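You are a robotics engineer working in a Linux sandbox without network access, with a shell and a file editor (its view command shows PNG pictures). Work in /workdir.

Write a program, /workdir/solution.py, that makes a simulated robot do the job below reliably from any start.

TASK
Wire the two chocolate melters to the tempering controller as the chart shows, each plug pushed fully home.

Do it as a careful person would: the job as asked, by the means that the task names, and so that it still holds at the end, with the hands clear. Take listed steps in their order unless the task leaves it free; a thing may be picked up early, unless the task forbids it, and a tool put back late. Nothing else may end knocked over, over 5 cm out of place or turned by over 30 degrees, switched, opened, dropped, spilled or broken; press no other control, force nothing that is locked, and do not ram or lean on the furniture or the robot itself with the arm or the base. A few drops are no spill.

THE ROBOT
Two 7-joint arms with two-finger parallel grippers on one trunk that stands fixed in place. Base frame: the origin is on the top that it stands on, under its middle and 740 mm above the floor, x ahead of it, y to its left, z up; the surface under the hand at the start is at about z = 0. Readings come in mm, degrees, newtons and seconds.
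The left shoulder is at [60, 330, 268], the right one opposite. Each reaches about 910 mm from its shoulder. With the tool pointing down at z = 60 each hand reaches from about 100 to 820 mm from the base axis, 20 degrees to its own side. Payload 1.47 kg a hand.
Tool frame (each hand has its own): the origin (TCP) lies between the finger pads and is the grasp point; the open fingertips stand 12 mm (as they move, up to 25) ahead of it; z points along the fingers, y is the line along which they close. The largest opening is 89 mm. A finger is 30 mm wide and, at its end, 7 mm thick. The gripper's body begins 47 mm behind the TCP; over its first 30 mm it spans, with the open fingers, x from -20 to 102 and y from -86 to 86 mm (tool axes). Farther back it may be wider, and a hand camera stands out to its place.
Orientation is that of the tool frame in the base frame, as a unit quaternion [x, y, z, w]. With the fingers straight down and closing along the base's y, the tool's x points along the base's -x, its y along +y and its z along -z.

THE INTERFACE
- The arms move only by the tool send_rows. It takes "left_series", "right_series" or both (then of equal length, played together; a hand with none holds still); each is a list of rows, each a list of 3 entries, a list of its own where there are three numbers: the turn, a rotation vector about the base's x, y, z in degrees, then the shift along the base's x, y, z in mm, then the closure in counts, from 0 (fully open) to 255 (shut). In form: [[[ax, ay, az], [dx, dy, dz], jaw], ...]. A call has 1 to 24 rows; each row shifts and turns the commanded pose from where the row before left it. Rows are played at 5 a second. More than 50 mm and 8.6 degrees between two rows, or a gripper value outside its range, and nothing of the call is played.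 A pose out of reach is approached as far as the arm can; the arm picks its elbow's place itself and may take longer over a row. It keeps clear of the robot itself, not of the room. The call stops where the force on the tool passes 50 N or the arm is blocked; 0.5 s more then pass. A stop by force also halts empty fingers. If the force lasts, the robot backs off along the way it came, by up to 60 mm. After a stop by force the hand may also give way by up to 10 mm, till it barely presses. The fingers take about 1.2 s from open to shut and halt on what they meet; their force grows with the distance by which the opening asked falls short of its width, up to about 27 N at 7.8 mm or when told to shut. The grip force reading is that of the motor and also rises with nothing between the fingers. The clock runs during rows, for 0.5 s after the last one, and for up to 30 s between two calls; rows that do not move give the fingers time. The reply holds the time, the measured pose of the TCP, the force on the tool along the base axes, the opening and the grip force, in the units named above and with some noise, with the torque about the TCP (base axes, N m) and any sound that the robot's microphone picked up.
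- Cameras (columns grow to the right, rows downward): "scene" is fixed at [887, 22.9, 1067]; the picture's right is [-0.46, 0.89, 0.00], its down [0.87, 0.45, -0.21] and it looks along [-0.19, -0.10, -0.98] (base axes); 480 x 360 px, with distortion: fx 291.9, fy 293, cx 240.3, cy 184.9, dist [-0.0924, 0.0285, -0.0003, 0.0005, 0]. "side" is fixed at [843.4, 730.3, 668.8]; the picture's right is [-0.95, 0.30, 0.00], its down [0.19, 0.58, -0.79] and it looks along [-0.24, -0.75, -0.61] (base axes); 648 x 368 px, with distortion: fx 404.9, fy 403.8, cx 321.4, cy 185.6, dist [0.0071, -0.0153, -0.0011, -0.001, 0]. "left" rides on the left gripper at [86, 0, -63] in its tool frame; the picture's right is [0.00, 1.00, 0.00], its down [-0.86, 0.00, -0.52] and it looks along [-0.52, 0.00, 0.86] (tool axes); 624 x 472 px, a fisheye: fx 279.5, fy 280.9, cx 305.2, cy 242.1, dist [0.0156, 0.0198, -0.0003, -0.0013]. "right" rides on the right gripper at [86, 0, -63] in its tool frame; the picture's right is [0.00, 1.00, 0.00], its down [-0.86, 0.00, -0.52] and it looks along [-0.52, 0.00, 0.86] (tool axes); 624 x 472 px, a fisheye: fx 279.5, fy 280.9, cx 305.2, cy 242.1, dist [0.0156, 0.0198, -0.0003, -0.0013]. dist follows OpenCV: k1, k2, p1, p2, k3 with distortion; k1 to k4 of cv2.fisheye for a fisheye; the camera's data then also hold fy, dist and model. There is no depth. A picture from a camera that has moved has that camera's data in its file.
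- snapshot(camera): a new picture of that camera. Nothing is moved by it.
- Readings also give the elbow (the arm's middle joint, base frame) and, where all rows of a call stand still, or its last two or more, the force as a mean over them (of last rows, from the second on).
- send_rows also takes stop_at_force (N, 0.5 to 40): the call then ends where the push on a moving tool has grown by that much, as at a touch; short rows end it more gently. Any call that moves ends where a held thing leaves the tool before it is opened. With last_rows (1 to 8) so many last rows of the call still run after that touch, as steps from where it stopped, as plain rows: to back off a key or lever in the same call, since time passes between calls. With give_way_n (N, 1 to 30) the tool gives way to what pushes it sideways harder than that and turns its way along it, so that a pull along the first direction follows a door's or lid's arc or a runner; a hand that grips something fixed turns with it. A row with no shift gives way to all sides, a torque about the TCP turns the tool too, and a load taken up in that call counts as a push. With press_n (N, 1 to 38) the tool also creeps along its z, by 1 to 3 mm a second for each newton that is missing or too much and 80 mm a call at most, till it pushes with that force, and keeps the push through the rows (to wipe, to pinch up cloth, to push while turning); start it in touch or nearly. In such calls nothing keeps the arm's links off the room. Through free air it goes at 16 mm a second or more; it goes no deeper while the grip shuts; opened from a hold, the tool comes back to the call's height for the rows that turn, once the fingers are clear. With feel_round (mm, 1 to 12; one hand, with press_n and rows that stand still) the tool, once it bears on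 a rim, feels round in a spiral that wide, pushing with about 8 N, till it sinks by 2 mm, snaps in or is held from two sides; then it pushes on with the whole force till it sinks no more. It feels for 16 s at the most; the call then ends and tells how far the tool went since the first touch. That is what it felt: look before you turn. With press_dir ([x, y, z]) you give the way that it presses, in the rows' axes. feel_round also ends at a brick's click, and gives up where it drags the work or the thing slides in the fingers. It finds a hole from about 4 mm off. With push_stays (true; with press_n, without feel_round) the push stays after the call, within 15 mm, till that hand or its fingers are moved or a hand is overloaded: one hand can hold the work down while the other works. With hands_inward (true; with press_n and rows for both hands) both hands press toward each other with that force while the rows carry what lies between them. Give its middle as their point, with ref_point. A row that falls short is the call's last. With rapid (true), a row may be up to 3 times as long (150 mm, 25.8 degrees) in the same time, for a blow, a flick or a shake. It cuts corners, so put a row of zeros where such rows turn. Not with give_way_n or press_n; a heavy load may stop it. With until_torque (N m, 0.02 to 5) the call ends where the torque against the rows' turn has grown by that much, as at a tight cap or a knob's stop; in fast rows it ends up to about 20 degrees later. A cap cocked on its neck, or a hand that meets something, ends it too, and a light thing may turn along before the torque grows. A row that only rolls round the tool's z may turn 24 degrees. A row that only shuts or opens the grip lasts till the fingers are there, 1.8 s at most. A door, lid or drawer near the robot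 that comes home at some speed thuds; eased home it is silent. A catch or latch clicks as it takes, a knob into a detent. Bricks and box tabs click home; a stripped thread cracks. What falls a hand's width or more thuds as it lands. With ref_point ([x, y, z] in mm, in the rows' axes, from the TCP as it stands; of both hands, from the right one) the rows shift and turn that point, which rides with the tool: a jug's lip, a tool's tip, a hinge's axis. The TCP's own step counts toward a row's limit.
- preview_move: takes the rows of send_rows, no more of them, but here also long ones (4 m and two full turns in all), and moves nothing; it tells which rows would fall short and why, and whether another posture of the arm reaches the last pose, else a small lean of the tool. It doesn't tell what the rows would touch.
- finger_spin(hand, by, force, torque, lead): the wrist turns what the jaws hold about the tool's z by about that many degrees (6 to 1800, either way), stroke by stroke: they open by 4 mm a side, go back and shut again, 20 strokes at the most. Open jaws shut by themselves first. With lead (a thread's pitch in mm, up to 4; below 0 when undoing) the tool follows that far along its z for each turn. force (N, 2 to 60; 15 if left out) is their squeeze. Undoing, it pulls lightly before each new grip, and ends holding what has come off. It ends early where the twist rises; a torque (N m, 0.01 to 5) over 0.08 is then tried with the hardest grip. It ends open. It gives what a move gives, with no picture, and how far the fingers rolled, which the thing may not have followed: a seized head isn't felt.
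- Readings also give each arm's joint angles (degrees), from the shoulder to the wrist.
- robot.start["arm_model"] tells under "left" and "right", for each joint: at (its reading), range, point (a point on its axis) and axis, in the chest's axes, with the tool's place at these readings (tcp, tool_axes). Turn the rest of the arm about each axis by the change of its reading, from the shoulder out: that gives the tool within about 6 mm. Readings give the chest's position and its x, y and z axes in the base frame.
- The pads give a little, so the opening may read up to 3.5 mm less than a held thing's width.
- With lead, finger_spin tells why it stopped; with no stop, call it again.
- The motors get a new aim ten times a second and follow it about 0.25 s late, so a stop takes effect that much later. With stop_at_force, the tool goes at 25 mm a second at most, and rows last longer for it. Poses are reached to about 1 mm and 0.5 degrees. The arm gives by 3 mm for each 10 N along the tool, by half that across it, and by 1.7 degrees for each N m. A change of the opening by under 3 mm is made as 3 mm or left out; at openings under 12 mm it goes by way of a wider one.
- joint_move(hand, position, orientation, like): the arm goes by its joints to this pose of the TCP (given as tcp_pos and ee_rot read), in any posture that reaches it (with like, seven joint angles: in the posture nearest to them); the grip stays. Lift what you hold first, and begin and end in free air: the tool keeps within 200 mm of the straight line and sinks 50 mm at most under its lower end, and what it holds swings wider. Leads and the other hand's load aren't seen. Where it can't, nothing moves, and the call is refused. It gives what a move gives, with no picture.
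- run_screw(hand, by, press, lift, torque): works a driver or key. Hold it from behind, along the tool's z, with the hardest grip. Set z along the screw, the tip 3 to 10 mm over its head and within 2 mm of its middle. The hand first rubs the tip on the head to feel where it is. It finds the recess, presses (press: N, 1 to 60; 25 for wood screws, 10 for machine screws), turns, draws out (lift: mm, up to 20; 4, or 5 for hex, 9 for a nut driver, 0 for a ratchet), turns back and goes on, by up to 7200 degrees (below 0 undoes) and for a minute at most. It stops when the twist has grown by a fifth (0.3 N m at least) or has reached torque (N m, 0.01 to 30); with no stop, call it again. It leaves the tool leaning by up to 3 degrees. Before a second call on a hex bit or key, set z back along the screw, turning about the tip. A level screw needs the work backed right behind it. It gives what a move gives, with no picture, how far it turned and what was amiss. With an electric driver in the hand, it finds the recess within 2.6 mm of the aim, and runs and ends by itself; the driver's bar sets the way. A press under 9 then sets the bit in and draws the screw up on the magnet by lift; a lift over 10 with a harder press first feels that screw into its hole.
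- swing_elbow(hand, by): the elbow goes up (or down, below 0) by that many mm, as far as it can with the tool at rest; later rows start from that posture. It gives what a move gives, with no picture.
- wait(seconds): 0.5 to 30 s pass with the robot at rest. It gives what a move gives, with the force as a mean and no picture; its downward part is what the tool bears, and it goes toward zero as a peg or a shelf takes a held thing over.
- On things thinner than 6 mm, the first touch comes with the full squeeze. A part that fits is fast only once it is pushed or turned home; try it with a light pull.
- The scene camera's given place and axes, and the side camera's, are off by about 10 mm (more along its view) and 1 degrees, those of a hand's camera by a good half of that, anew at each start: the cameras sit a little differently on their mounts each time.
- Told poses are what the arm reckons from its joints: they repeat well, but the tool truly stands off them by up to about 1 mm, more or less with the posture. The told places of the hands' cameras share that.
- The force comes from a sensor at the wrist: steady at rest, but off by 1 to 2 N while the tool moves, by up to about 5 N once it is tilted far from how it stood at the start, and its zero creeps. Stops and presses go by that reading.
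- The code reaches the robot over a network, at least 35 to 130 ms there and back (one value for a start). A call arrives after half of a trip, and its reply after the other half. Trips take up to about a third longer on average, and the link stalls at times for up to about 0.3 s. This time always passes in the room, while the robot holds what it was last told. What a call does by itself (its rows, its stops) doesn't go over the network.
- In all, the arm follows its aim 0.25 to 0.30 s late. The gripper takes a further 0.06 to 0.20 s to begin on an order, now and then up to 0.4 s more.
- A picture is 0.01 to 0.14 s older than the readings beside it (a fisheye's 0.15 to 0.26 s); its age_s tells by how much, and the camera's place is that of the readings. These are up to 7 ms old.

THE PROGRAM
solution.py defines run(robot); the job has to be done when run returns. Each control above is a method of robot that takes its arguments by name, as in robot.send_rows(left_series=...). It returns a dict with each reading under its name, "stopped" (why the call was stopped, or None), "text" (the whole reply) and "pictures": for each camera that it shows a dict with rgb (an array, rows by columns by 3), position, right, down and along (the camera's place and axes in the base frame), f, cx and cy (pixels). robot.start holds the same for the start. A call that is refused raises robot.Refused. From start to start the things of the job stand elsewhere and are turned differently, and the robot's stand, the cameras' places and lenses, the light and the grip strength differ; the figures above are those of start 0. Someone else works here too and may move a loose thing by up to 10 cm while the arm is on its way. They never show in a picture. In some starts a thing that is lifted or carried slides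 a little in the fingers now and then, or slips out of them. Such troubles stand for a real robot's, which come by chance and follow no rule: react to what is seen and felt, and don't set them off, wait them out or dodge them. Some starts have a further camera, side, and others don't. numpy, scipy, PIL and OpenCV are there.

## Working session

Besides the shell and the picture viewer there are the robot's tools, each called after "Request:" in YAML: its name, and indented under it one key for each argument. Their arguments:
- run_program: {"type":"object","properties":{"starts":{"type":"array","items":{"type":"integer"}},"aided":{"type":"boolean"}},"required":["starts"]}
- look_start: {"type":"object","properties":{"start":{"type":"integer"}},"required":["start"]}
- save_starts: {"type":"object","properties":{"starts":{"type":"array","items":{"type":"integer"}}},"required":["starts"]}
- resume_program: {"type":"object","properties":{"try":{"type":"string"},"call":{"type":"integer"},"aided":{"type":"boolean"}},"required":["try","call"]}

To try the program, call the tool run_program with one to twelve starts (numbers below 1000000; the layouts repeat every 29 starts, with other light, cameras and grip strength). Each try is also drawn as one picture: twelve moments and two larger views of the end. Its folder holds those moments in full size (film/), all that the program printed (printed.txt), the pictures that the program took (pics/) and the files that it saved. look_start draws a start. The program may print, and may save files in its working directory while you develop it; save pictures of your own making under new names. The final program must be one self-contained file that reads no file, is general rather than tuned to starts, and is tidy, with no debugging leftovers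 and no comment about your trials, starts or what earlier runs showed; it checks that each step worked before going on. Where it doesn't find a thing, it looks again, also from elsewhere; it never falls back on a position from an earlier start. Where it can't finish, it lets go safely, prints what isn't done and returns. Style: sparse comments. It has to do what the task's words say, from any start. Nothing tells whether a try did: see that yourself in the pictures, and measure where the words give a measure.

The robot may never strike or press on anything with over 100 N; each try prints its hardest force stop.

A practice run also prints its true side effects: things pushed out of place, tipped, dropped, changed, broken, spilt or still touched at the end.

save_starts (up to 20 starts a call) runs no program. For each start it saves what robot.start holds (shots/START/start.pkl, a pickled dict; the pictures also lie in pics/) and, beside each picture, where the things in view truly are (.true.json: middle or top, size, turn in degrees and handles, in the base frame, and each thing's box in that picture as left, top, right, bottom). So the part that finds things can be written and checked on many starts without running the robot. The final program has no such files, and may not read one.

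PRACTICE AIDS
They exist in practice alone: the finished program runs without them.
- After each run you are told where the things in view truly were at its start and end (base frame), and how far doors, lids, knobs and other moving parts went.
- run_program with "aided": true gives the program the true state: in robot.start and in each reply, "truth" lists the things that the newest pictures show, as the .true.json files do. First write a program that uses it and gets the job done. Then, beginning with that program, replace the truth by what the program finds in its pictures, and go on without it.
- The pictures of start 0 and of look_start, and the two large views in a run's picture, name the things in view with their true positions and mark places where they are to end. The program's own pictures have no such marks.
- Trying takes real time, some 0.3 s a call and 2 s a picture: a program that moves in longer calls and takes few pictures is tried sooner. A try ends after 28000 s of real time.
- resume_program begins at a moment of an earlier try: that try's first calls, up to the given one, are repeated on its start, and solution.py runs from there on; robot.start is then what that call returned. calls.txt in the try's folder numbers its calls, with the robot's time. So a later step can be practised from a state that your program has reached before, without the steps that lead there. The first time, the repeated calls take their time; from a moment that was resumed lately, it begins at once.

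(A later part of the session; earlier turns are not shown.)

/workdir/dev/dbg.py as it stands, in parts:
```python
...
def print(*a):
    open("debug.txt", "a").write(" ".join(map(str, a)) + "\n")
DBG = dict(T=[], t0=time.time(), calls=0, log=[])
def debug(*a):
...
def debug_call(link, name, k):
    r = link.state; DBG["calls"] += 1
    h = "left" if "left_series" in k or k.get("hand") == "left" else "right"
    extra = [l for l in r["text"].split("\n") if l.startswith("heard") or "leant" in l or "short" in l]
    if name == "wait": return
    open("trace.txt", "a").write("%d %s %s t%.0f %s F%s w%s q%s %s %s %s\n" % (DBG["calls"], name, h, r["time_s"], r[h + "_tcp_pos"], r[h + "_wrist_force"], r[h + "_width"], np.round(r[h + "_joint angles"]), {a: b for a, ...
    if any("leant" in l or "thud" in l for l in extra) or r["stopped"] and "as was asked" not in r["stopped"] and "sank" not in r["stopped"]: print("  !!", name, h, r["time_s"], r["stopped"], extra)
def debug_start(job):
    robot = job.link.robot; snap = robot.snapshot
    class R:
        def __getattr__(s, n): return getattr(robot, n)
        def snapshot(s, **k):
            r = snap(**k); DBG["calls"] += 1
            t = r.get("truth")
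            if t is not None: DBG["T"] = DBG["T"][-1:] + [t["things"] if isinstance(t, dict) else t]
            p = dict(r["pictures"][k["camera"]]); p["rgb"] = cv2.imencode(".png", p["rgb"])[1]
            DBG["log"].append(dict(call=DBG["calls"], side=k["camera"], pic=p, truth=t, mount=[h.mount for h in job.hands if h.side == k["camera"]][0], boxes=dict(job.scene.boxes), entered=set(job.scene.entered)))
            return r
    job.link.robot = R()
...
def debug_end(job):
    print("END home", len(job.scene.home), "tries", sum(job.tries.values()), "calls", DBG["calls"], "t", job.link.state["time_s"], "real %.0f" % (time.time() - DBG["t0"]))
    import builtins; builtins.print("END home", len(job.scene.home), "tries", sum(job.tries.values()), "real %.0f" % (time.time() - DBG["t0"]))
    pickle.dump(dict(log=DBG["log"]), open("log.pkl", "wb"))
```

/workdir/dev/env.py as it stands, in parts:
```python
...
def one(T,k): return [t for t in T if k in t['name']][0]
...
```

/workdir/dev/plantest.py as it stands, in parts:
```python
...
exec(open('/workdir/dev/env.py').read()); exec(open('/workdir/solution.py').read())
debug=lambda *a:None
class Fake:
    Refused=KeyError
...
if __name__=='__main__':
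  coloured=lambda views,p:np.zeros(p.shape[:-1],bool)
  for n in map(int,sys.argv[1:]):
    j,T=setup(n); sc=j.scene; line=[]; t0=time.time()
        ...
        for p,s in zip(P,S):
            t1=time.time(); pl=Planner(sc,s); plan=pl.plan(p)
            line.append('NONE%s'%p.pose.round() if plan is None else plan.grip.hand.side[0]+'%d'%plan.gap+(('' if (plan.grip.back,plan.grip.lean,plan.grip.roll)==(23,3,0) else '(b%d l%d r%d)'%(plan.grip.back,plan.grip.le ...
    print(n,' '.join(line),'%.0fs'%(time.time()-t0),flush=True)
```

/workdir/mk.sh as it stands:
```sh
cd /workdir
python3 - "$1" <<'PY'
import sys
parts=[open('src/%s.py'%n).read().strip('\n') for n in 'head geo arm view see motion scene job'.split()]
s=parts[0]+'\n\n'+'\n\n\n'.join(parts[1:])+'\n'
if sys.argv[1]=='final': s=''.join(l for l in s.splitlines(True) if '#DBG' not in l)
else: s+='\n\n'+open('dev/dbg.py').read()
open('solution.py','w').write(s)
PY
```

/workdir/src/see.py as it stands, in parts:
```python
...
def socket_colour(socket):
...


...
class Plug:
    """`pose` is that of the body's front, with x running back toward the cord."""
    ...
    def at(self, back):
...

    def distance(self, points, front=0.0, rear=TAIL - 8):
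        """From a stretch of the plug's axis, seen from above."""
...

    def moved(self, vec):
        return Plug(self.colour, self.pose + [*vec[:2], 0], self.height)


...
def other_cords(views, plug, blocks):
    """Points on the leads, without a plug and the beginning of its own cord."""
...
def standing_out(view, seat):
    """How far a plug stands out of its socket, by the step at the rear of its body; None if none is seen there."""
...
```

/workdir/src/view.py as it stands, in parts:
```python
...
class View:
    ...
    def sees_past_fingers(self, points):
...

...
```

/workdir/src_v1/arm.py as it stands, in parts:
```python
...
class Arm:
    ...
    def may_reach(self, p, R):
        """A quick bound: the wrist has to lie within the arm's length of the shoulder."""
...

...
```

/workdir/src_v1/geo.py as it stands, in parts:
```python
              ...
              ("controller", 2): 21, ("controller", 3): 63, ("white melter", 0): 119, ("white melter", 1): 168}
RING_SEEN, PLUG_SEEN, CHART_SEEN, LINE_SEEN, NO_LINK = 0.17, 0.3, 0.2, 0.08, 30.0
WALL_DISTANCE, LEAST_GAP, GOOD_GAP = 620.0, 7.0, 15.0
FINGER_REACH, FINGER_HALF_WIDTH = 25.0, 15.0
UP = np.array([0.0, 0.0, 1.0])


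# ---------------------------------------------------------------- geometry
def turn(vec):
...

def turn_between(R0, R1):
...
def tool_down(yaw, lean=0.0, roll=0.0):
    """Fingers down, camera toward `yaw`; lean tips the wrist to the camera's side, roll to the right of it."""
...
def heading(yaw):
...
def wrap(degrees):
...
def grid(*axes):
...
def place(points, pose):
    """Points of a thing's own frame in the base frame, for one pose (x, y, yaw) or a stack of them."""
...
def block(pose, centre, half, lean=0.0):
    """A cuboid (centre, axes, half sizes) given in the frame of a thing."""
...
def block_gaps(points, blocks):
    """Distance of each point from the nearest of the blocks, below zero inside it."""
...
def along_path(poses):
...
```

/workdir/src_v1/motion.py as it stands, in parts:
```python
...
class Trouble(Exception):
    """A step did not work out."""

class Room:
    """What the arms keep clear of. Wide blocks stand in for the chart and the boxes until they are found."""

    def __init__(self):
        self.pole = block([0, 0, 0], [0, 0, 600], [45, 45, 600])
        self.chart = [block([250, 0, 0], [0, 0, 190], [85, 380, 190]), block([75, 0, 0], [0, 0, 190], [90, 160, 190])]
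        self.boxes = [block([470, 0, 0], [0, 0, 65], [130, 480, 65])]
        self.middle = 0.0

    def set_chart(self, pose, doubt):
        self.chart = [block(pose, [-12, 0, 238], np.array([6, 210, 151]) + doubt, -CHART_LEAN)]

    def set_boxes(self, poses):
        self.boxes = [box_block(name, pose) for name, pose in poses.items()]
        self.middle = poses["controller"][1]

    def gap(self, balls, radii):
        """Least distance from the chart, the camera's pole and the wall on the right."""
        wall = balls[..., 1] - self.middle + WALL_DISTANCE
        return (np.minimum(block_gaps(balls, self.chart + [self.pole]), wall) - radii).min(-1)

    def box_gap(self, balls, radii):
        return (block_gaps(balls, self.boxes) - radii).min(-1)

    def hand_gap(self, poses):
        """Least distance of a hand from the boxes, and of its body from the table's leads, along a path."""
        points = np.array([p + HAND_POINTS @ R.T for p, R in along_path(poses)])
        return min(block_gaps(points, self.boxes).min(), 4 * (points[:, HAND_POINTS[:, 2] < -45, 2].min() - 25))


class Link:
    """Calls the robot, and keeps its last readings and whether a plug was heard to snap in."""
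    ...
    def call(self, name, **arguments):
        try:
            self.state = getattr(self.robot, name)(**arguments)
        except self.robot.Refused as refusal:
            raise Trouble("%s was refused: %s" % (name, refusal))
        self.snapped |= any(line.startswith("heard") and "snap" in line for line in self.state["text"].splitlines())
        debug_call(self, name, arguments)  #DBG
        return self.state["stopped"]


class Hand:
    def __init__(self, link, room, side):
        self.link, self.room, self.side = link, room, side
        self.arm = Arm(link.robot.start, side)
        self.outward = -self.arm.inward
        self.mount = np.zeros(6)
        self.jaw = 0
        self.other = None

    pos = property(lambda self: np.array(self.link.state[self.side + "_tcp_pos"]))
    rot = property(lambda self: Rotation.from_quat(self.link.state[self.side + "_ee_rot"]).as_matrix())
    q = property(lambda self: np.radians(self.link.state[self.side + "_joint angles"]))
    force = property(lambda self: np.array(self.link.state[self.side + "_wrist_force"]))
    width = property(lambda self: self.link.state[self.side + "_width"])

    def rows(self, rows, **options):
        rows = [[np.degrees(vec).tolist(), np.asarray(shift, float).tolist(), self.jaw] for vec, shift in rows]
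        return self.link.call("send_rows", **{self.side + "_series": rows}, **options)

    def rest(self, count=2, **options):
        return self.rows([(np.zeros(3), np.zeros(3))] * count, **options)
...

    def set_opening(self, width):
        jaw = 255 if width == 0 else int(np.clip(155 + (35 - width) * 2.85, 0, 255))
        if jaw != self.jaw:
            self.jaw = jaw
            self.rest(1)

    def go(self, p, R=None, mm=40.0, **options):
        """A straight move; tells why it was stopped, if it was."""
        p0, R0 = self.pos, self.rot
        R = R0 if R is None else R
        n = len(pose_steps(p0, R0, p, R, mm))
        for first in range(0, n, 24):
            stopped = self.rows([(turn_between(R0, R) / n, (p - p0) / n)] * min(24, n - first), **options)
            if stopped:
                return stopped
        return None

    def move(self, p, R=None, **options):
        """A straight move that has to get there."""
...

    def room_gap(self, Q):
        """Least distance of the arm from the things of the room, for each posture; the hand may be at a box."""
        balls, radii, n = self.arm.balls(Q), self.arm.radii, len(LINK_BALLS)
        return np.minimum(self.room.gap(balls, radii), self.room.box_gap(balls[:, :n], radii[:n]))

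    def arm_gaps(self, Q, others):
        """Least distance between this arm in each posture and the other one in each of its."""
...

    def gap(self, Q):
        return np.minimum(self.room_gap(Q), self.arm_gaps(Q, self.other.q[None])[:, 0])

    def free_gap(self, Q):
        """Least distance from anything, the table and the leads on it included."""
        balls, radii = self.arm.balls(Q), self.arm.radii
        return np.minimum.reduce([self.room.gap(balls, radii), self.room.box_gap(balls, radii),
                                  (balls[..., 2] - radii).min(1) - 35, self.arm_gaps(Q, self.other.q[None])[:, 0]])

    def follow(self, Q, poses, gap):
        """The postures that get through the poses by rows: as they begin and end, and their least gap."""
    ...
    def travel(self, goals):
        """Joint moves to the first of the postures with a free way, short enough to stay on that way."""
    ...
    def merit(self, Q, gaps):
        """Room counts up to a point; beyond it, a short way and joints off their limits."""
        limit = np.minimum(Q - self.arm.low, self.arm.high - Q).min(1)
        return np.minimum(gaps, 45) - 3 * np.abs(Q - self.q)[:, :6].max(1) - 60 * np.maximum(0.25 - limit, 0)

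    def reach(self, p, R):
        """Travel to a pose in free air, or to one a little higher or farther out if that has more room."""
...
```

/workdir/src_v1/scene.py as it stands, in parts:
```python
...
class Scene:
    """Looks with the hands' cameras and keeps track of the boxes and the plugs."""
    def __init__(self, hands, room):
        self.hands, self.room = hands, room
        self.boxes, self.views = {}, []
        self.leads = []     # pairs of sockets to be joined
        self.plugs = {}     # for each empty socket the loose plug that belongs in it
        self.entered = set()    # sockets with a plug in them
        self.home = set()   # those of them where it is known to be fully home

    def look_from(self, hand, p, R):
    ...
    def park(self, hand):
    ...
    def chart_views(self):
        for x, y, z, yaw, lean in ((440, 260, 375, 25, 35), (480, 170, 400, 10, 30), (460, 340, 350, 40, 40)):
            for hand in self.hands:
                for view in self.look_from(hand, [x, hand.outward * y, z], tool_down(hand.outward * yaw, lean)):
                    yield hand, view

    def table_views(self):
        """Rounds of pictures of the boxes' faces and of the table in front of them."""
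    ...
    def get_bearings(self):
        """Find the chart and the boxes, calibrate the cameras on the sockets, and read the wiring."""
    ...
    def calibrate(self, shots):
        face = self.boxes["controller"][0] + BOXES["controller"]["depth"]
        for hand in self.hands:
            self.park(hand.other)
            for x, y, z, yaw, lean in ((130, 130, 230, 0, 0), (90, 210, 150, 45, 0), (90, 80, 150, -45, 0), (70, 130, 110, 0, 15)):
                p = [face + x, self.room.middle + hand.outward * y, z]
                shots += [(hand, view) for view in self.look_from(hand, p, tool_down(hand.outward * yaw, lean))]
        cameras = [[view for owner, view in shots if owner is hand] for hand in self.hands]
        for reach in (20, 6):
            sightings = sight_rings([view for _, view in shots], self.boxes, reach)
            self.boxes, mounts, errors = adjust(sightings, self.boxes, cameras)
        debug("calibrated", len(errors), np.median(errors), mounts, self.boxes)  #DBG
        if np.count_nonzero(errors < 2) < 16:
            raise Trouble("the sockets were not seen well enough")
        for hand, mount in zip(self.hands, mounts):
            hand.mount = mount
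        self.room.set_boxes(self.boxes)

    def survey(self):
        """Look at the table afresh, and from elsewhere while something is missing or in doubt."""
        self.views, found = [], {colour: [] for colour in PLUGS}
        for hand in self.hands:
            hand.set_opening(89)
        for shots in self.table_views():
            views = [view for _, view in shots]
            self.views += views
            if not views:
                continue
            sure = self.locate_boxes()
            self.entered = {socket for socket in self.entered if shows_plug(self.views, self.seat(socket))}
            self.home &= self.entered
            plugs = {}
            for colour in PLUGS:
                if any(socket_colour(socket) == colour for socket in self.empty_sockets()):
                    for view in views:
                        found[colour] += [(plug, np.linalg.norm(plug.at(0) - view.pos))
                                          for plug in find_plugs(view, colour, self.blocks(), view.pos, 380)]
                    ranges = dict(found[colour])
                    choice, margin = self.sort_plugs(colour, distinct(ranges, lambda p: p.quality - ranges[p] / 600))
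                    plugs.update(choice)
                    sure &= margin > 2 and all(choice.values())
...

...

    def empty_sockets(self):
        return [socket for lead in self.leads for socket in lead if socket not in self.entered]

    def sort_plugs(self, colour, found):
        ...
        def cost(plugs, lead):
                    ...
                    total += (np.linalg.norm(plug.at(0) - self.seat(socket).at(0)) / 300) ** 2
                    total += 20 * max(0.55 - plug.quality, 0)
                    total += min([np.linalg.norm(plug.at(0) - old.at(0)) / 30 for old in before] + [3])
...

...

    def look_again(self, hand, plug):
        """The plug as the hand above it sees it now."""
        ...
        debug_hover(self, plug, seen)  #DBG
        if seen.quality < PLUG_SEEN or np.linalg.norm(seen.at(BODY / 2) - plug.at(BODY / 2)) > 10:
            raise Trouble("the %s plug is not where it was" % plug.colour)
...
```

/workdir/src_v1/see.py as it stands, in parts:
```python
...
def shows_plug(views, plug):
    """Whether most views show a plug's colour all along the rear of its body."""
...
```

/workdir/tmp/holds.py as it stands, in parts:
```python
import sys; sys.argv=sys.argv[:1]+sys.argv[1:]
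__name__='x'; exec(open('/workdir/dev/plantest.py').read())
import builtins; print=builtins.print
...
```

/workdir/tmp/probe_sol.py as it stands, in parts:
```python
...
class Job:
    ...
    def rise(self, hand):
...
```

```bash
cd /workdir; python3 - <<'EOF'
def edit(name, pairs):
    s=open('src/%s.py'%name).read()
    for a,b in pairs:
        if isinstance(a,tuple):
            i=s.index(a[0]); j=s.index(a[1],i) if a[1] else len(s); s=s[:i]+b+s[j:]
        else:
            assert s.count(a)==1,(name,a,s.count(a)); s=s.replace(a,b)
    open('src/%s.py'%name,'w').write(s)

edit('geo',[('RING_SEEN, PLUG_SEEN, CHART_SEEN, LINE_SEEN, NO_LINK = 0.17, 0.3, 0.2, 0.08, 30.0','RING_SEEN, PLUG_SEEN, CHART_SEEN, LINE_SEEN, NO_LINK = 0.17, 0.35, 0.2, 0.08, 30.0'),
('FINGER_REACH, FINGER_HALF_WIDTH = 25.0, 15.0\n','''FINGER_REACH, FINGER_HALF_WIDTH = 25.0, 15.0
CARRY_Z, CLEAR_Z = 68.0, 215.0
HOLD_FORCE, FULL_PUSH = 33.0, 44.0      # newtons
''')])

edit('motion',[
('''    def hand_gap(self, poses):
        """Least distance of a hand from the boxes, and of its body from the table's leads, along a path."""
        points = np.array([p + HAND_POINTS @ R.T for p, R in along_path(poses)])
        return min(block_gaps(points, self.boxes).min(), 4 * (points[:, HAND_POINTS[:, 2] < -45, 2].min() - 25))
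''','''    def hand_gap(self, poses, tip=np.zeros(3)):
        """Least distance of a hand and a held tip from the boxes, and of its body from the leads, along a path."""
        outline = np.vstack([HAND_POINTS, tip])
        points = np.array([p + outline @ R.T for p, R in along_path(poses)])
        return min(block_gaps(points, self.boxes).min(), 4 * (points[:, outline[:, 2] < -45, 2].min() - 25))
'''),
('''        return self.state["stopped"]

''','''        return self.state["stopped"]

    def bear(self, forces, most=4.0):
        """Move each hand against its own give, so that it comes nearer to feeling the force asked for it."""
        series = {}
        for hand, force in forces.items():
            shift = np.clip((hand.force - force) * [0.4, 0.4, 0.25], -most, most)
            series[hand.side + "_series"] = [hand.row(shift), hand.row()]
        return self.call("send_rows", **series)

'''),
('        self.jaw = 0\n','        self.jaw, self.zero = 0, np.zeros(3)\n'),
('''np.array(self.link.state[self.side + "_wrist_force"]))''','''np.array(self.link.state[self.side + "_wrist_force"]) - self.zero)'''),
(('    def rows(self, rows','    def set_opening'),'''    def row(self, shift=np.zeros(3), vec=np.zeros(3)):
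        return [np.degrees(vec).tolist(), shift.tolist(), self.jaw]

    def send(self, rows, **options):
        return self.link.call("send_rows", **{self.side + "_series": rows}, **options)

    def rest(self, count=2, **options):
        return self.send([self.row()] * count, **options)

    def tare(self):
        self.rest()
        self.zero = self.zero + self.force

'''),
('self.rows([(turn_between(R0, R) / n, (p - p0) / n)] * min(24, n - first), **options)','self.send([self.row((p - p0) / n, turn_between(R0, R) / n)] * min(24, n - first), **options)'),
('''    def room_gap(self, Q):''','''    def rise(self):
        """Go up until a cord that is caught on a finger would pull, and work such a cord off."""
        start, across = self.pos, self.rot[:, 1] * [1, 1, 0]
        for sideways in (20, -20, 45, -45, 0):
            if not self.go(np.r_[self.pos[:2], max(CLEAR_Z, start[2])], mm=10, stop_at_force=4):
                return
            debug("  caught", self.pos, self.force)  #DBG
            low = np.r_[start[:2], np.clip(self.pos[2] - 25, start[2], max(start[2], 95))]
            self.go(low, mm=10, stop_at_force=4)
            self.set_opening(55)
            self.go(low + sideways * across, mm=5, stop_at_force=3)
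        raise Trouble("a cord is caught on the %s hand" % self.side)

    def room_gap(self, Q):'''),
('''        return np.minimum(gaps, 45) - 3 * np.abs''','''        return worth(gaps) - 3 * np.abs'''),
('''        """Room counts up to a point; beyond it, a short way and joints off their limits."""''','''        """Room, a short way and joints off their limits."""'''),
('''class Room:''','''def worth(gaps):
    """Room counts in full only up to a point."""
    return np.minimum(gaps, 25) + 0.15 * np.clip(gaps - 25, 0, 20)


class Room:'''),
(('    def gap(self, Q):\n        return np.minimum(self.room_gap','    def free_gap'),''),
])

edit('scene',[
('''        self.entered = set()    # sockets with a plug in them
        self.home = set()   # those of them where it is known to be fully home
''','''        self.begun = set()  # sockets that a plug was put into
        self.entered = set()    # those in which it is seen
        self.home = set()   # those in which it is fully home
'''),
('''        for hand in self.hands:
            hand.set_opening(89)
        for shots in self.table_views():
            views = [view for _, view in shots]''','''        for shots in self.table_views():
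            views = [view for _, view in shots]'''),
('''            self.entered = {socket for socket in self.entered if shows_plug(self.views, self.seat(socket))}
            self.home &= self.entered
''','''            self.check_sockets()
'''),
('view.pos, 380)]','view.pos, 350)]'),
('''    def empty_sockets(self):''','''    def check_sockets(self):
        self.entered = set()
        for socket in self.begun:
            seat = self.seat(socket)
            views = [view for view in self.views if view.sees_past_fingers(seat.at(np.array([10, 50]))).all()]
            views.sort(key=lambda view: np.linalg.norm(view.pos - seat.at(BODY)))
            outs = [out for out in (standing_out(view, seat) for view in views[:2]) if out is not None]
            if outs or not views:
                self.entered.add(socket)
            if outs and min(outs) > 4.5:
                self.home.discard(socket)

    def empty_sockets(self):'''),
('20 * max(0.55 - plug.quality, 0)','15 * max(0.75 - plug.quality, 0)'),
('''    def look_again(self, hand, plug):''','''    def cords_round(self, plug):
        """Points on all that a hand or a plug may get caught in when this plug is moved."""
        lanes = [self.seat(socket).at(np.arange(0, 60, 0.7)) for socket in self.entered]
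        return np.vstack([other_cords(self.views, plug, self.room.boxes), *lanes])

    def look_down_on(self, plug):
        """The plug as a camera straight above it sees it; that picture also tells best what lies across it."""
        hand = self.hands[int(plug.pose[1] < self.room.middle)]
        self.park(hand.other)
        hand.reach(np.r_[plug.at(BODY)[:2] - [86, 0], 190], tool_down(0))
        return self.look_again(hand, plug)

    def look_again(self, hand, plug):'''),
('if seen.quality < PLUG_SEEN or','if seen.quality < 0.7 * PLUG_SEEN or'),
('''            hand.mount = mount
''','''            hand.mount = mount
            hand.set_opening(26)
'''),
])
EOF
cat > src/job.py <<'EOF'
# ---------------------------------------------------------------- planning

@dataclass(frozen=True)
class Grip:
    """How a hand takes a plug: how far behind its front, with what lean, how far turned off its axis,
    and how far it then rolls about that axis toward its own shoulder."""
    hand: Hand
    back: float = 23.0
    lean: float = 3.0
    skew: float = 0.0
    roll: float = 0.0

    def pose(self, plug):
        lean = np.radians(self.lean)
        tips = plug.height - PLUGS[plug.colour]["radius"] + 1.3
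        z = tips + FINGER_REACH * np.cos(lean) + FINGER_HALF_WIDTH * abs(np.sin(lean))
        return np.r_[plug.at(self.back)[:2], z], tool_down(plug.pose[2] + self.skew, self.lean)

    def lifted(self, plug, height=CARRY_Z):
        p, R = self.pose(plug)
        return p + (height - plug.height) * UP, R

    def way_down(self, plug):
        p, R = self.pose(plug)
        above = p - 80 * R[:, 2]
        return [(above + 80 * UP, R)] * (self.hand.room.hand_gap([(above, R)]) < 40) + [(above, R), (p, R)]

    def rolled(self, plug, height=SOCKET_Z):
        p, R = self.pose(plug)
        spin = turn(-heading(plug.pose[2]) * np.radians(self.roll) * self.hand.outward)
        return plug.at(0) + spin @ (p - plug.at(0)) + (height - plug.height) * UP, spin @ R

    def behind(self, plug):
        """Fingers round the boot of a plug in a socket, to push on the rear of its body."""
        p, R = self.rolled(plug)
        return p + (BODY + FINGER_HALF_WIDTH + 2 - self.back) * heading(plug.pose[2]) + 8 * R[:, 2], R

    def laying(self, spot, height=0.0):
        """The pose that lays the gripped plug down, with the hand upright again."""
        p, R = Grip(self.hand, self.back, skew=180 * round(self.skew / 180)).pose(spot)
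        return p + max(22 * abs(np.sin(np.radians(self.lean - 3))), height - spot.height) * UP, R

    def tip(self, plug):
        """The end of the gripped plug's pin, in the tool's frame."""
        p, R = self.pose(plug)
        return (plug.at(-PLUGS[plug.colour]["pin"]) - p) @ R

    def opening(self, plug):
        skew = np.radians(self.skew)
        return 12 + 2 * PLUGS[plug.colour]["radius"] / abs(np.cos(skew)) + 2 * FINGER_HALF_WIDTH * abs(np.tan(skew))

    def meets(self, cords, plug):
        """Which points of other cords lie under or between the fingers on their way down."""
        p, R = self.pose(plug)
        x, y, _ = np.abs((cords - p) @ R).T
        return (x < FINGER_HALF_WIDTH + 2) & (y < self.opening(plug) / 2 + 8)

    def is_clean(self, cords, plug):
        return np.count_nonzero(self.meets(cords, plug)) <= 5


@dataclass
class Plan:
    """A grip and the postures to start it from, best first. The plug goes to the socket, to a spot or just aside."""
    grip: Grip
    postures: np.ndarray
    gap: float
    goal: object = "socket"


class Planner:
    """Finds grips and postures for bringing a plug into one socket; grips that have failed count against."""

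    def __init__(self, scene, socket, failed):
        self.scene, self.socket, self.room, self.failed = scene, socket, scene.room, failed
        self.holds = {hand: self.find_holds(hand) for hand in scene.hands}
        self.grips = self.rank(Grip(hand, back, lean, 0, roll) for hand, back, lean, roll
                               in itertools.product(scene.hands, (23, 29, 18), (3, 10, -8), (0, 18, -15, 30, -28)))
        self.fits = {}

    def rank(self, grips, back=23):
        costs = [(1.5 * abs(grip.back - back) + 0.8 * abs(grip.lean - 3) + abs(grip.roll) / 2
                  + abs(wrap(2 * grip.skew)) / 2 + 35 * (abs(grip.skew) > 90) + 15 * self.failed.count(grip), grip)
                 for grip in grips]
        return sorted(costs, key=lambda entry: entry[0])

    def find_holds(self, hand):
        """Postures in which shut fingers press on the box behind the socket: above it, on it, their gap and cost."""
        name, index = self.socket
        box, pose, found = BOXES[name], self.scene.boxes[name], [(np.zeros((0, 7)),) * 2 + (np.zeros(0),) * 2]
        for offset, roll, spin in itertools.product((0, -35, 35, -70, 70), (0, 20, 40), (0, 90, 180)):
            along = box["sockets"][index] + offset
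            R = turn(heading(pose[2]) * np.radians(-hand.outward * roll)) @ tool_down(pose[2] + spin * hand.outward)
            p = place([-box["rim"], along, box["height"]], pose) - FINGER_REACH * R[:, 2]
            if abs(along) < box["width"] - 25:
                postures = hand.arm.postures(p + 60 * UP, R, hand.q)
                above, down, gaps = hand.follow(postures, [(p + 60 * UP, R), (p, R)], hand.room_gap)
                some = slice(None, None, 1 + len(gaps) // 8)
                found.append((above[some], down[some], gaps[some], np.full(len(gaps), abs(offset) / 12 + roll / 20)[some]))
        return [np.concatenate(part) for part in zip(*found)]

    def hold_gaps(self, hand, Q):
        """The room that each hold of the other hand has, for each posture of this one."""
        above, down, gaps, _ = self.holds[hand.other]
        return np.minimum(np.minimum(hand.arm_gaps(Q, above), hand.arm_gaps(Q, down)), gaps)

    def way_in(self, grip):
        """Over the other leads, down in front of the socket, and home."""
        pin = PLUGS[socket_colour(self.socket)]["pin"]
        return [grip.rolled(self.scene.seat(self.socket, out), height)
                for out, height in ((pin + 24, CARRY_Z), (pin + 9, SOCKET_Z), (0, SOCKET_Z))]

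    def fits_socket(self, grip):
        if grip not in self.fits:
            hand, way = grip.hand, self.way_in(grip)
            self.fits[grip] = False
            if len(self.holds[hand.other][0]) and self.room.hand_gap(way) > 2:
                end = hand.follow(hand.arm.postures(*way[1], hand.q), way[1:], hand.room_gap)[1]
                self.fits[grip] = len(end) and self.hold_gaps(hand, end).max() > LEAST_GAP
        return self.fits[grip]

    def carry(self, grip, plug, end):
        """The way of a plug from the table to a pose, round any corner of a box; None if there is none."""
        start = grip.lifted(plug)
        if self.room.hand_gap([grip.pose(plug), start], grip.tip(plug)) < 3:
            return None
        via = (start[0] + end[0]) / 2 + 70 * heading(self.scene.seat(self.socket).pose[2])
        ways = [start, end], [start, (via, turn(turn_between(start[1], end[1]) / 2) @ start[1]), end]
        return next((way for way in ways if self.room.hand_gap(way, grip.tip(plug)) > 3), None)

    def best_grip(self, path_of):
        """The best grip and postures for a path that ends at the socket; the plain grip wins if it has room."""
        best = (-np.inf, None)
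        for cost, grip in self.grips:
            if best[0] > 42 - cost:
                break
            hand, path = grip.hand, path_of(grip)
            if not path or not self.fits_socket(grip):
                continue
            Q, end, gaps = hand.follow(hand.arm.postures(*path[0], hand.q), path, hand.room_gap)
            if len(Q):
                holds = self.hold_gaps(hand, end)
                hold = (worth(holds) - self.holds[hand.other][3]).argmax(1)
                gaps = np.minimum(gaps, holds[np.arange(len(Q)), hold])
                merits = hand.merit(Q, gaps) + hand.merit(end, gaps) - cost - self.holds[hand.other][3][hold]
                order = [k for k in np.argsort(-merits) if gaps[k] > LEAST_GAP]
                if order and merits[order[0]] > best[0]:
                    best = merits[order[0]], Plan(grip, Q[order], gaps[order[0]])
        return best[1]

    def can_take(self, grip, plug):
        return grip.hand.arm.may_reach(*grip.pose(plug)) and self.room.hand_gap(grip.way_down(plug)) > 4

    def insertion(self, plug, cords):
        def path_of(grip):
            if grip.is_clean(cords, plug) and self.can_take(grip, plug):
                way_in = self.way_in(grip)
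                carry = self.carry(grip, plug, way_in[0])
                return carry and grip.way_down(plug) + carry + way_in[1:]

        return self.best_grip(path_of)

    def second_push(self):
        def path_of(grip):
            p, R = grip.behind(self.scene.seat(self.socket, 7))
            return [(p + 140 * UP, R), (p, R), grip.behind(self.scene.seat(self.socket))]

        return self.best_grip(path_of)

    def spots(self, cords):
        """Places on the table to lay the plug, the clearest and nearest to the socket first."""
        seat = self.scene.seat(self.socket)
        mates = set(next(lead for lead in self.scene.leads if self.socket in lead)) & self.scene.entered
        found = []
        for out, along, yaw in itertools.product(range(45, 190, 20), range(-240, 241, 16), (0, -35, 35, -70, 70, 180)):
            pose = np.r_[place([out, along, 0], seat.pose)[:2], seat.pose[2] + yaw]
            spot = Plug(seat.colour, pose, PLUGS[seat.colour]["radius"])
            if (block_gaps(spot.at(np.array([-14, 20, 55])), self.room.boxes).min() > 25 and
                    all(np.linalg.norm(spot.at(TAIL) - self.scene.seat(mate).at(TAIL)) < 0.7 * CORD_LENGTH for mate in mates)):
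                found.append((spot.crowding(cords, 30) / 3 + np.hypot(out - 65, along) / 100 + abs(yaw) / 50, spot))
        return [spot for _, spot in sorted(found, key=lambda entry: entry[0])]

    def table_grips(self, plug):
        hands = sorted(self.scene.hands, key=lambda hand: -hand.outward * plug.pose[1])
        ways = itertools.product((3, -8, 18, -18, 30, -30, -45), (0, -20, 20, -40, 40), (0, 180), (14, 26, 4, -3))
        return self.rank((Grip(hand, back, lean, skew + flip) for lean, skew, flip, back in ways for hand in hands), 14)

    def shift(self, plug, cords, least):
        """A way to lay an awkward plug where it can be taken for the socket."""
        spots, usable = self.spots(cords)[:120], {}
        for _, grip in self.table_grips(plug):
            if not (grip.is_clean(cords, plug) and self.can_take(grip, plug)):
                continue
            hand, path = grip.hand, grip.way_down(plug)
            Q, _, gaps = hand.follow(hand.arm.postures(*path[0], hand.q), path + [grip.lifted(plug)], hand.room_gap)
            Q = Q[gaps > least]
            for spot in spots if len(Q) else []:
                down = [grip.laying(spot, CARRY_Z), grip.laying(spot)]
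                carry = usable.get(spot, True) and hand.arm.may_reach(*down[0]) and self.carry(grip, plug, down[0])
                if not carry or self.room.hand_gap(down) < 8:
                    continue
                starts, _, gaps = hand.follow(Q, path + carry + down[1:], hand.room_gap)
                if (gaps > least).any():
                    if spot not in usable:
                        onward = self.insertion(spot, cords)
                        usable[spot] = bool(onward and onward.gap > least + 3)
                    if usable[spot]:
                        return Plan(grip, starts[np.argsort(-hand.merit(starts, gaps))], gaps.max(), spot)
        return None

    def nudge(self, plug, cords):
        """A grip, however close to other cords, for sliding the plug a little way along the table."""
        grips = [(cost + np.count_nonzero(grip.meets(cords, plug)), grip) for cost, grip in self.table_grips(plug)]
        for _, grip in sorted(grips, key=lambda entry: entry[0]):
            if self.can_take(grip, plug):
                hand, path = grip.hand, grip.way_down(plug)
                Q, _, gaps = hand.follow(hand.arm.postures(*path[0], hand.q), path, hand.room_gap)
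                if len(Q):
                    return Plan(grip, Q[np.argsort(-hand.merit(Q, gaps))], gaps.max(), "aside")
        return None

    def plan(self, plug, cords):
        direct = self.insertion(plug, cords)
        if direct and direct.gap > GOOD_GAP:
            return direct
        return (self.shift(plug, cords, GOOD_GAP) or direct or self.shift(plug, cords, LEAST_GAP)
                or self.nudge(plug, cords))

    def slide(self, grip, plug, cords, end):
        """Where to slide the gripped plug first, out from under other cords, and its way from there to `end`."""
        def cost(offset):
            met = np.any([grip.meets(cords, plug.moved(offset * share)) for share in np.linspace(0, 1, 5)], 0)
            return plug.moved(offset).crowding(cords, 14 if end else 30) + met.sum() / 2 + np.linalg.norm(offset) / 15

        hand = grip.hand
        offsets = place(grid(np.arange(-60, 46, 15), np.arange(-45, 46, 15), [0]).reshape(-1, 3), [0, 0, plug.pose[2]])
        for offset in sorted(offsets, key=cost):
            slid = plug.moved(offset)
            low = [grip.pose(plug), grip.lifted(slid, plug.height + 5)]
            onward = self.carry(grip, slid, end) if end else []
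            if (onward is not None and (end or offset.any()) and self.room.hand_gap(low, grip.tip(plug)) > 3
                    and len(hand.follow(hand.q[None], low + onward, hand.room_gap)[0])):
                return slid, onward
        return plug, self.carry(grip, plug, end) or [grip.lifted(plug), end] if end else []


# ---------------------------------------------------------------- the job

class Job:
    def __init__(self, robot):
        self.link, self.room = Link(robot), Room()
        self.hands = left, right = [Hand(self.link, self.room, side) for side in ("left", "right")]
        left.other, right.other = right, left
        self.scene = Scene(self.hands, self.room)
        self.failed = collections.defaultdict(list)     # for each socket the grips of the tries that failed
        self.turns, self.socket, self.grip = collections.Counter(), None, None

    def run(self):
        for hand in self.hands:
            hand.go(np.r_[hand.pos[:2] + [40, 0], 470])
        self.scene.get_bearings()
        while True:
            self.scene.survey()
            self.socket, self.grip = self.next_socket(), None
            if self.socket is None:
                return
            self.turns[self.socket] += 1
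            debug("==", self.socket, self.link.state["time_s"])  #DBG
            planner = Planner(self.scene, self.socket, self.failed[self.socket])
            try:
                if self.socket in self.scene.entered:
                    self.push_again(planner)
                else:
                    self.move_plug(planner)
            except Trouble as trouble:
                print("%s, socket %d: %s" % (self.socket[0], self.socket[1] + 1, trouble))
                self.failed[self.socket].append(self.grip)
                self.let_go()

    def next_socket(self):
        """Finish what is begun; else take the lead whose plugs the loops of the others would lie on."""
        scene = self.scene

        def covers(lead, other):
            ends = np.array([scene.seat(socket).at(TAIL) for socket in lead])
            radius, yaw = np.linalg.norm(ends[1] - ends[0]) / 2, scene.boxes["controller"][2]
            loop = block([*ends.mean(0)[:2], yaw], [0, 0, 0], [CORD_LENGTH / 2 - 0.57 * radius, radius, 99])
            return sum(np.clip(1 - block_gaps(scene.plugs[socket].at(BODY), [loop]) / 70, 0, 1)
                       for socket in other if scene.plugs.get(socket))

        def rank(entry):
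            lead, socket, mate = entry
            others = [other for other in scene.leads if other != lead and not set(other) <= scene.entered]
            span = np.linalg.norm(scene.seat(socket).at(0) - scene.plugs[mate].at(0)) if scene.plugs.get(mate) else 0
            return (len(self.failed[socket]) // 3, socket not in scene.entered, self.socket not in lead,
                    mate not in scene.entered, sum(covers(lead, other) - covers(other, lead) for other in others),
                    len(self.failed[socket]) // 2, socket != self.socket, -span)

        wanted = [(lead, socket, mate) for lead in scene.leads for socket, mate in (lead, lead[::-1])
                  if socket not in scene.home & scene.entered and self.turns[socket] < 10
                  and (socket in scene.entered or scene.plugs.get(socket))]
        return min(wanted, key=rank)[1] if wanted else None

    def move_plug(self, planner):
        """Bring the socket's plug home, or to a better place to take it from."""
        scene, plug = self.scene, self.scene.plugs[self.socket]
        cords = scene.cords_round(plug)
        if plug.crowding(cords, 45) > 2:
            plug = scene.look_down_on(plug)
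            cords = scene.cords_round(plug)
        plan = planner.plan(plug, cords)
        if plan is None:
            raise Trouble("the %s plug cannot be reached" % plug.colour)
        grip, hand = self.begin(plan, plan.grip.opening(plug))
        debug_plan(self, plan, plug, cords)  #DBG
        hand.move(*grip.way_down(plug)[-2])
        plug = scene.look_again(hand, plug)
        self.take(plug, plan.goal != "aside")
        end = (None if plan.goal == "aside" else planner.way_in(grip)[0] if plan.goal == "socket"
               else grip.laying(plan.goal, CARRY_Z))
        slid, way = planner.slide(grip, plug, cords, end)
        debug("  slide", place(slid.at(0) - plug.at(0), [0, 0, -plug.pose[2]])[:2], plug.crowding(cords, 14), slid.crowding(cords, 14), len(way))  #DBG
        pull = min(5 + len(planner.failed), 9)
        if (slid.pose != plug.pose).any():
            hand.move(*grip.lifted(plug, plug.height + 5), mm=3, stop_at_force=pull)
            hand.move(*grip.lifted(slid, plug.height + 5), mm=5, stop_at_force=pull)
        try:
            for pose in way:
                hand.move(*pose, mm=10, stop_at_force=pull)
            if plan.goal == "socket":
                self.insert(planner)
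            else:
                self.lay_down(*(grip.laying(plan.goal) if end else grip.pose(slid)))
        except Trouble:
            self.give_back(slid, cords)
            raise

    def begin(self, plan, opening):
        self.grip, hand = plan.grip, plan.grip.hand
        self.scene.park(hand.other)
        hand.set_opening(opening)
        hand.travel(plan.postures)
        return self.grip, hand

    def take(self, plug, alone):
        hand, (p, R) = self.grip.hand, self.grip.pose(plug)
        hand.move(p - 32 * R[:, 2], R, mm=25)
        stopped = hand.go(p, R, mm=5, stop_at_force=6)
        if stopped and hand.pos[2] > p[2] + (3.5 if alone else 6):
            raise Trouble("the fingers met something over the plug")
        if stopped:
            hand.go(hand.pos + 0.7 * UP)
        hand.set_opening(0)
        hand.rest()
        if not (self.holds_plug(hand) or not alone and hand.width > 2 * PLUGS[plug.colour]["radius"]):
            raise Trouble("the fingers closed to %.1f mm, not on the plug alone" % hand.width)

    def holds_plug(self, hand):
        return hand.jaw == 255 and -3 < hand.width - 2 * PLUGS[socket_colour(self.socket)]["radius"] < 1.5

    def lay_down(self, p, R):
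        hand = self.grip.hand
        hand.go(p + UP, R, mm=5, stop_at_force=4)
        hand.set_opening(hand.width + 12)
        hand.rise()

    def give_back(self, plug, cords):
        """After a failed try, lay a plug that is still in the hand on a clear place on the way back."""
        grip, hand = self.grip, self.grip.hand
        self.lift_holder(hand.other)
        if self.socket in self.scene.entered or not self.holds_plug(hand):
            return
        seat = self.scene.seat(self.socket)
        if np.linalg.norm(hand.pos - grip.rolled(seat)[0]) < 35:
            hand.go(hand.pos + 20 * heading(seat.pose[2]), mm=5, stop_at_force=15)
            hand.go(hand.pos + (CARRY_Z - SOCKET_Z) * UP, mm=10, stop_at_force=5)
        yaw = np.degrees(np.arctan2(hand.rot[1, 0], hand.rot[0, 0])) - grip.skew
        here = np.r_[(hand.pos - grip.back * heading(yaw))[:2], plug.pose[2] + wrap(yaw - plug.pose[2])]
        spots = [Plug(plug.colour, pose, plug.height) for pose in np.linspace(here, plug.pose, 12)[2:]]
        spot = min((spot for spot in spots if spot is spots[-1] or self.room.hand_gap([grip.pose(spot)], grip.tip(spot)) > 8),
                   key=lambda spot: spot.crowding(cords, 26) + np.linalg.norm((spot.pose - here)[:2]) / 20)
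        hand.go(*grip.lifted(spot), mm=10, stop_at_force=6)
        self.lay_down(np.r_[hand.pos[:2], grip.pose(spot)[0][2]], hand.rot)

    def insert(self, planner):
        hand, seat = self.grip.hand, self.scene.seat(self.socket)
        _, ready, home = planner.way_in(self.grip)
        hand.move(*ready, mm=10, stop_at_force=6)
        self.hold_box(hand.other, planner)
        hand.tare()
        self.link.snapped = False
        self.scene.home.discard(self.socket)
        self.find_hole(hand, seat, ready, home[0])
        self.scene.begun.add(self.socket)
        self.scene.entered.add(self.socket)
        self.push(hand, home[0], 5)
        if not self.link.snapped:
            self.push_from_behind(hand)
        self.leave(hand)

    def push_again(self, planner):
        plan = planner.second_push()
        if plan is None:
            raise Trouble("the plug in the socket cannot be reached")
        grip, hand = self.begin(plan, 26)
        p, R = grip.behind(self.scene.seat(self.socket, 7))
        hand.move(p + 45 * UP, R)
        hand.move(p, R, mm=5, stop_at_force=5)
        self.hold_box(hand.other, planner)
        hand.tare()
        self.link.snapped = False
        self.push_from_behind(hand)
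        self.leave(hand)

    def hold_box(self, hand, planner):
        above, _, _, costs = planner.holds[hand]
        gaps = planner.hold_gaps(hand.other, hand.other.q[None])[0]
        if gaps.max() < LEAST_GAP:
            raise Trouble("there is no room to hold the box")
        merits = np.where(gaps >= LEAST_GAP, hand.merit(above, gaps) - costs, -np.inf)
        debug("  hold", gaps[merits.argmax()].round(), gaps.max().round(), costs[merits.argmax()])  #DBG
        hand.set_opening(0)
        hand.travel(above[np.argsort(-merits)[:np.isfinite(merits).sum()]])
        top = hand.pos - 60 * UP
        hand.move(top + 8 * UP, mm=20)
        hand.tare()
        if not hand.go(top - 8 * UP, mm=1.2, stop_at_force=4):
            raise Trouble("the box is not under the holding hand")
        for _ in range(8):
            if hand.force[2] > HOLD_FORCE - 6:
                return
            self.link.bear({hand: HOLD_FORCE * UP})
        raise Trouble("the box could not be held")

    def find_hole(self, hand, seat, ready, home):
        """Bring the pin into the socket's hole, feeling round for it where it meets the face."""
        out, pin = heading(seat.pose[2]), PLUGS[seat.colour]["pin"]
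        side = np.cross(UP, out)
        for offset in (0 * UP, 5 * UP, -5 * UP, 5 * side, -5 * side):
            if offset.any():
                hand.go(hand.pos + 10 * out, mm=5)
                hand.go(ready[0] + offset, ready[1], mm=5)
                hand.rest()
            if not self.holds_plug(hand):
                raise Trouble("the plug slipped out of the fingers")
            hand.go(home + offset - 3 * out, ready[1], mm=3, stop_at_force=3)
            touch = (hand.pos - home) @ out
            debug("  touch", touch, pin)  #DBG
            if self.link.snapped or touch < pin - 4:
                return
            hand.rest(3, press_n=6, press_dir=(-out).tolist(), feel_round=7)
            left = (hand.pos - home) @ out
            debug("  felt", left, place(hand.pos - home, [0, 0, -seat.pose[2]]))  #DBG
            if self.link.snapped or left < min(touch - 2.5, pin) or left < min(touch - 1.8, pin - 2.8):
                return
        raise Trouble("the socket's hole was not found")

    def push(self, hand, home, overrun):
        """Push straight in, against the other hand, until the plug snaps home; tells whether the full force was reached."""
        out, push = heading(self.scene.seat(self.socket).pose[2]), 0.0
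        for _ in range(30):
            push, left = hand.force @ out, (hand.pos - home) @ out
            if self.link.snapped or push > FULL_PUSH or left < -overrun:
                break
            astray, wanted = hand.pos - home - left * out, min(push + 6, FULL_PUSH + 3)
            if self.link.bear({hand: wanted * out + np.clip(astray, -4, 4), hand.other: HOLD_FORCE * UP - 0.45 * push * out}):
                break
        debug("  pushed", self.link.snapped, push, left, hand.force, hand.other.force)  #DBG
        for _ in range(5):
            if np.linalg.norm(hand.force) < 3.5:
                break
            self.link.bear({hand: 0 * UP, hand.other: HOLD_FORCE * UP}, 14)
        return push > FULL_PUSH

    def push_from_behind(self, hand):
        """Where the plug slides in the fingers, take it by its boot and push on the rear of its body."""
        plug, out = PLUGS[socket_colour(self.socket)], 7
        for _ in range(4):
            hand.set_opening(26)
            hand.go(*self.grip.behind(self.scene.seat(self.socket, out)), mm=5, stop_at_force=6)
            hand.set_opening(0)
            hand.rest()
            debug("  boot", out, hand.width)  #DBG
            if plug["cord"] + 1.5 < hand.width < 2 * plug["radius"] - 2:
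                break
            out += 5 if hand.width > plug["radius"] else -5
        else:
            raise Trouble("the plug's boot was not found")
        full = self.push(hand, self.grip.behind(self.scene.seat(self.socket))[0], 12)
        if not (self.link.snapped or full):
            raise Trouble("the plug did not go home")

    def leave(self, hand):
        self.scene.home.add(self.socket)
        hand.set_opening(26)
        hand.go(hand.pos + 4 * heading(self.scene.seat(self.socket).pose[2]) + 12 * UP, mm=7)
        self.lift_holder(hand.other)
        hand.rise()

    def lift_holder(self, hand):
        if hand.pos[2] < CLEAR_Z and hand.jaw == 255:
            hand.go(hand.pos + 75 * UP, mm=20)
            self.scene.park(hand)

    def let_go(self):
        """Free both hands, without letting anything fall, and take them up."""
        if self.grip:
            hand = self.grip.hand
            self.lift_holder(hand.other)
            down = np.r_[hand.pos[:2], 33], hand.rot
            if hand.jaw == 255 and hand.width > 8 and self.socket not in self.scene.entered:
                hand.go(*down, mm=5, stop_at_force=4)
            hand.set_opening(max(26, hand.width + 12))
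            hand.rise()


def run(robot):
    job = Job(robot)
    debug_start(job)  #DBG
    try:
        job.run()
    except Trouble as trouble:
        print("Stopped:", trouble)
    if not job.scene.leads:
        print("Not done: nothing is wired.")
    for name, index in itertools.chain(*job.scene.leads):
        if (name, index) not in job.scene.home & job.scene.entered:
            print("Not done: no plug is home in socket %d of the %s." % (index + 1, name))
    debug_end(job)  #DBG
EOF
python3 - <<'EOF'
s=open('/workdir/src/see.py').read()
s=s.replace('''    def moved(self, vec):''','''    def crowding(self, cords, berth):
        """How much of other cords lies within `berth` of the plug and the beginning of its own cord."""
        return np.maximum(1 - self.distance(cords, -PLUGS[self.colour]["pin"], TAIL + 25) / berth, 0).sum()

    def moved(self, vec):''')
open('/workdir/src/see.py','w').write(s)
s=open('/workdir/dev/dbg.py').read()
s=s.replace('''    if name == "wait": return
''','''    if r["time_s"] > CAP: debug_end(DBG["job"]); raise RuntimeError("cap")
    if name == "wait": return
    if "left_series" in k and "right_series" in k: h = DBG["job"].grip.hand.side; extra.append(r[DBG["job"].grip.hand.other.side + "_wrist_force"])
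''').replace('any("leant" in l or "thud" in l for l in extra)','any("leant" in l or "thud" in l for l in map(str, extra))').replace('DBG = dict(','CAP = 1750\nDBG = dict(').replace('    robot = job.link.robot;','    DBG["job"] = job; robot = job.link.robot;').replace('sum(job.tries.values())','sum(job.turns.values()), "failed", sum(map(len, job.failed.values()))')
s+='''def debug_plan(job, plan, plug, cords):
    g = plan.grip
    print("  grip", g.hand.side, g.back, g.lean, g.skew, g.roll, "gap %d" % plan.gap, "meets", g.meets(cords, plug).sum(), plug.pose.round(), plan.goal if isinstance(plan.goal, str) else plan.goal.pose.round(), "cpu %.0f" % time.process_time())
'''
open('/workdir/dev/dbg.py','w').write(s)
s=open('/workdir/dev/plantest.py').read()
s=s.replace("  coloured=lambda views,p:np.zeros(p.shape[:-1],bool)\n","").replace("Planner(sc,s); plan=pl.plan(p)","Planner(sc,s,[]); plan=pl.plan(p,np.zeros((0,3)))").replace("if plan.spot is None else","if plan.goal=='socket' else 'ASIDE%s'%p.pose.round() if plan.goal=='aside' else").replace("plan.spot.pose","plan.goal.pose").replace("debug=lambda *a:None","debug=lambda *a:None\nimport builtins; print=builtins.print")
open('/workdir/dev/plantest.py','w').write(s)
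EOF
bash mk.sh dev; export OMP_NUM_THREADS=1 OPENBLAS_NUM_THREADS=1; (timeout 560 python3 dev/plantest.py 0 1 2 3 4 5 6 7 8 9 10 11 12 13 14 > tmp/p0.txt 2>&1 & timeout 560 python3 dev/plantest.py 24 26 15 16 17 18 19 20 21 22 23 25 27 28 > tmp/p1.txt 2>&1; wait); cat tmp/p0.txt tmp/p1.txt | sed 's/  */ /g'
```

```text
Traceback (most recent call last):
 File "/workdir/dev/plantest.py", line 20, in <module>
 t1=time.time(); pl=Planner(sc,s,[]); plan=pl.plan(p,np.zeros((0,3)))
 ~~~~~~~^^^^^^^^^^^^^^^^^^^
 File "<string>", line 1301, in plan
 File "<string>", line 1239, in insertion
 File "<string>", line 1215, in best_grip
 File "<string>", line 1234, in path_of
 File "<string>", line 1230, in can_take
 File "<string>", line 1104, in way_down
TypeError: can't multiply sequence by non-int of type 'numpy.bool'
Traceback (most recent call last):
 File "/workdir/dev/plantest.py", line 20, in <module>
 t1=time.time(); pl=Planner(sc,s,[]); plan=pl.plan(p,np.zeros((0,3)))
 ~~~~~~~^^^^^^^^^^^^^^^^^^^
 File "<string>", line 1301, in plan
 File "<string>", line 1239, in insertion
 File "<string>", line 1215, in best_grip
 File "<string>", line 1234, in path_of
 File "<string>", line 1230, in can_take
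 File "<string>", line 1104, in way_down
TypeError: can't multiply sequence by non-int of type 'numpy.bool'
```

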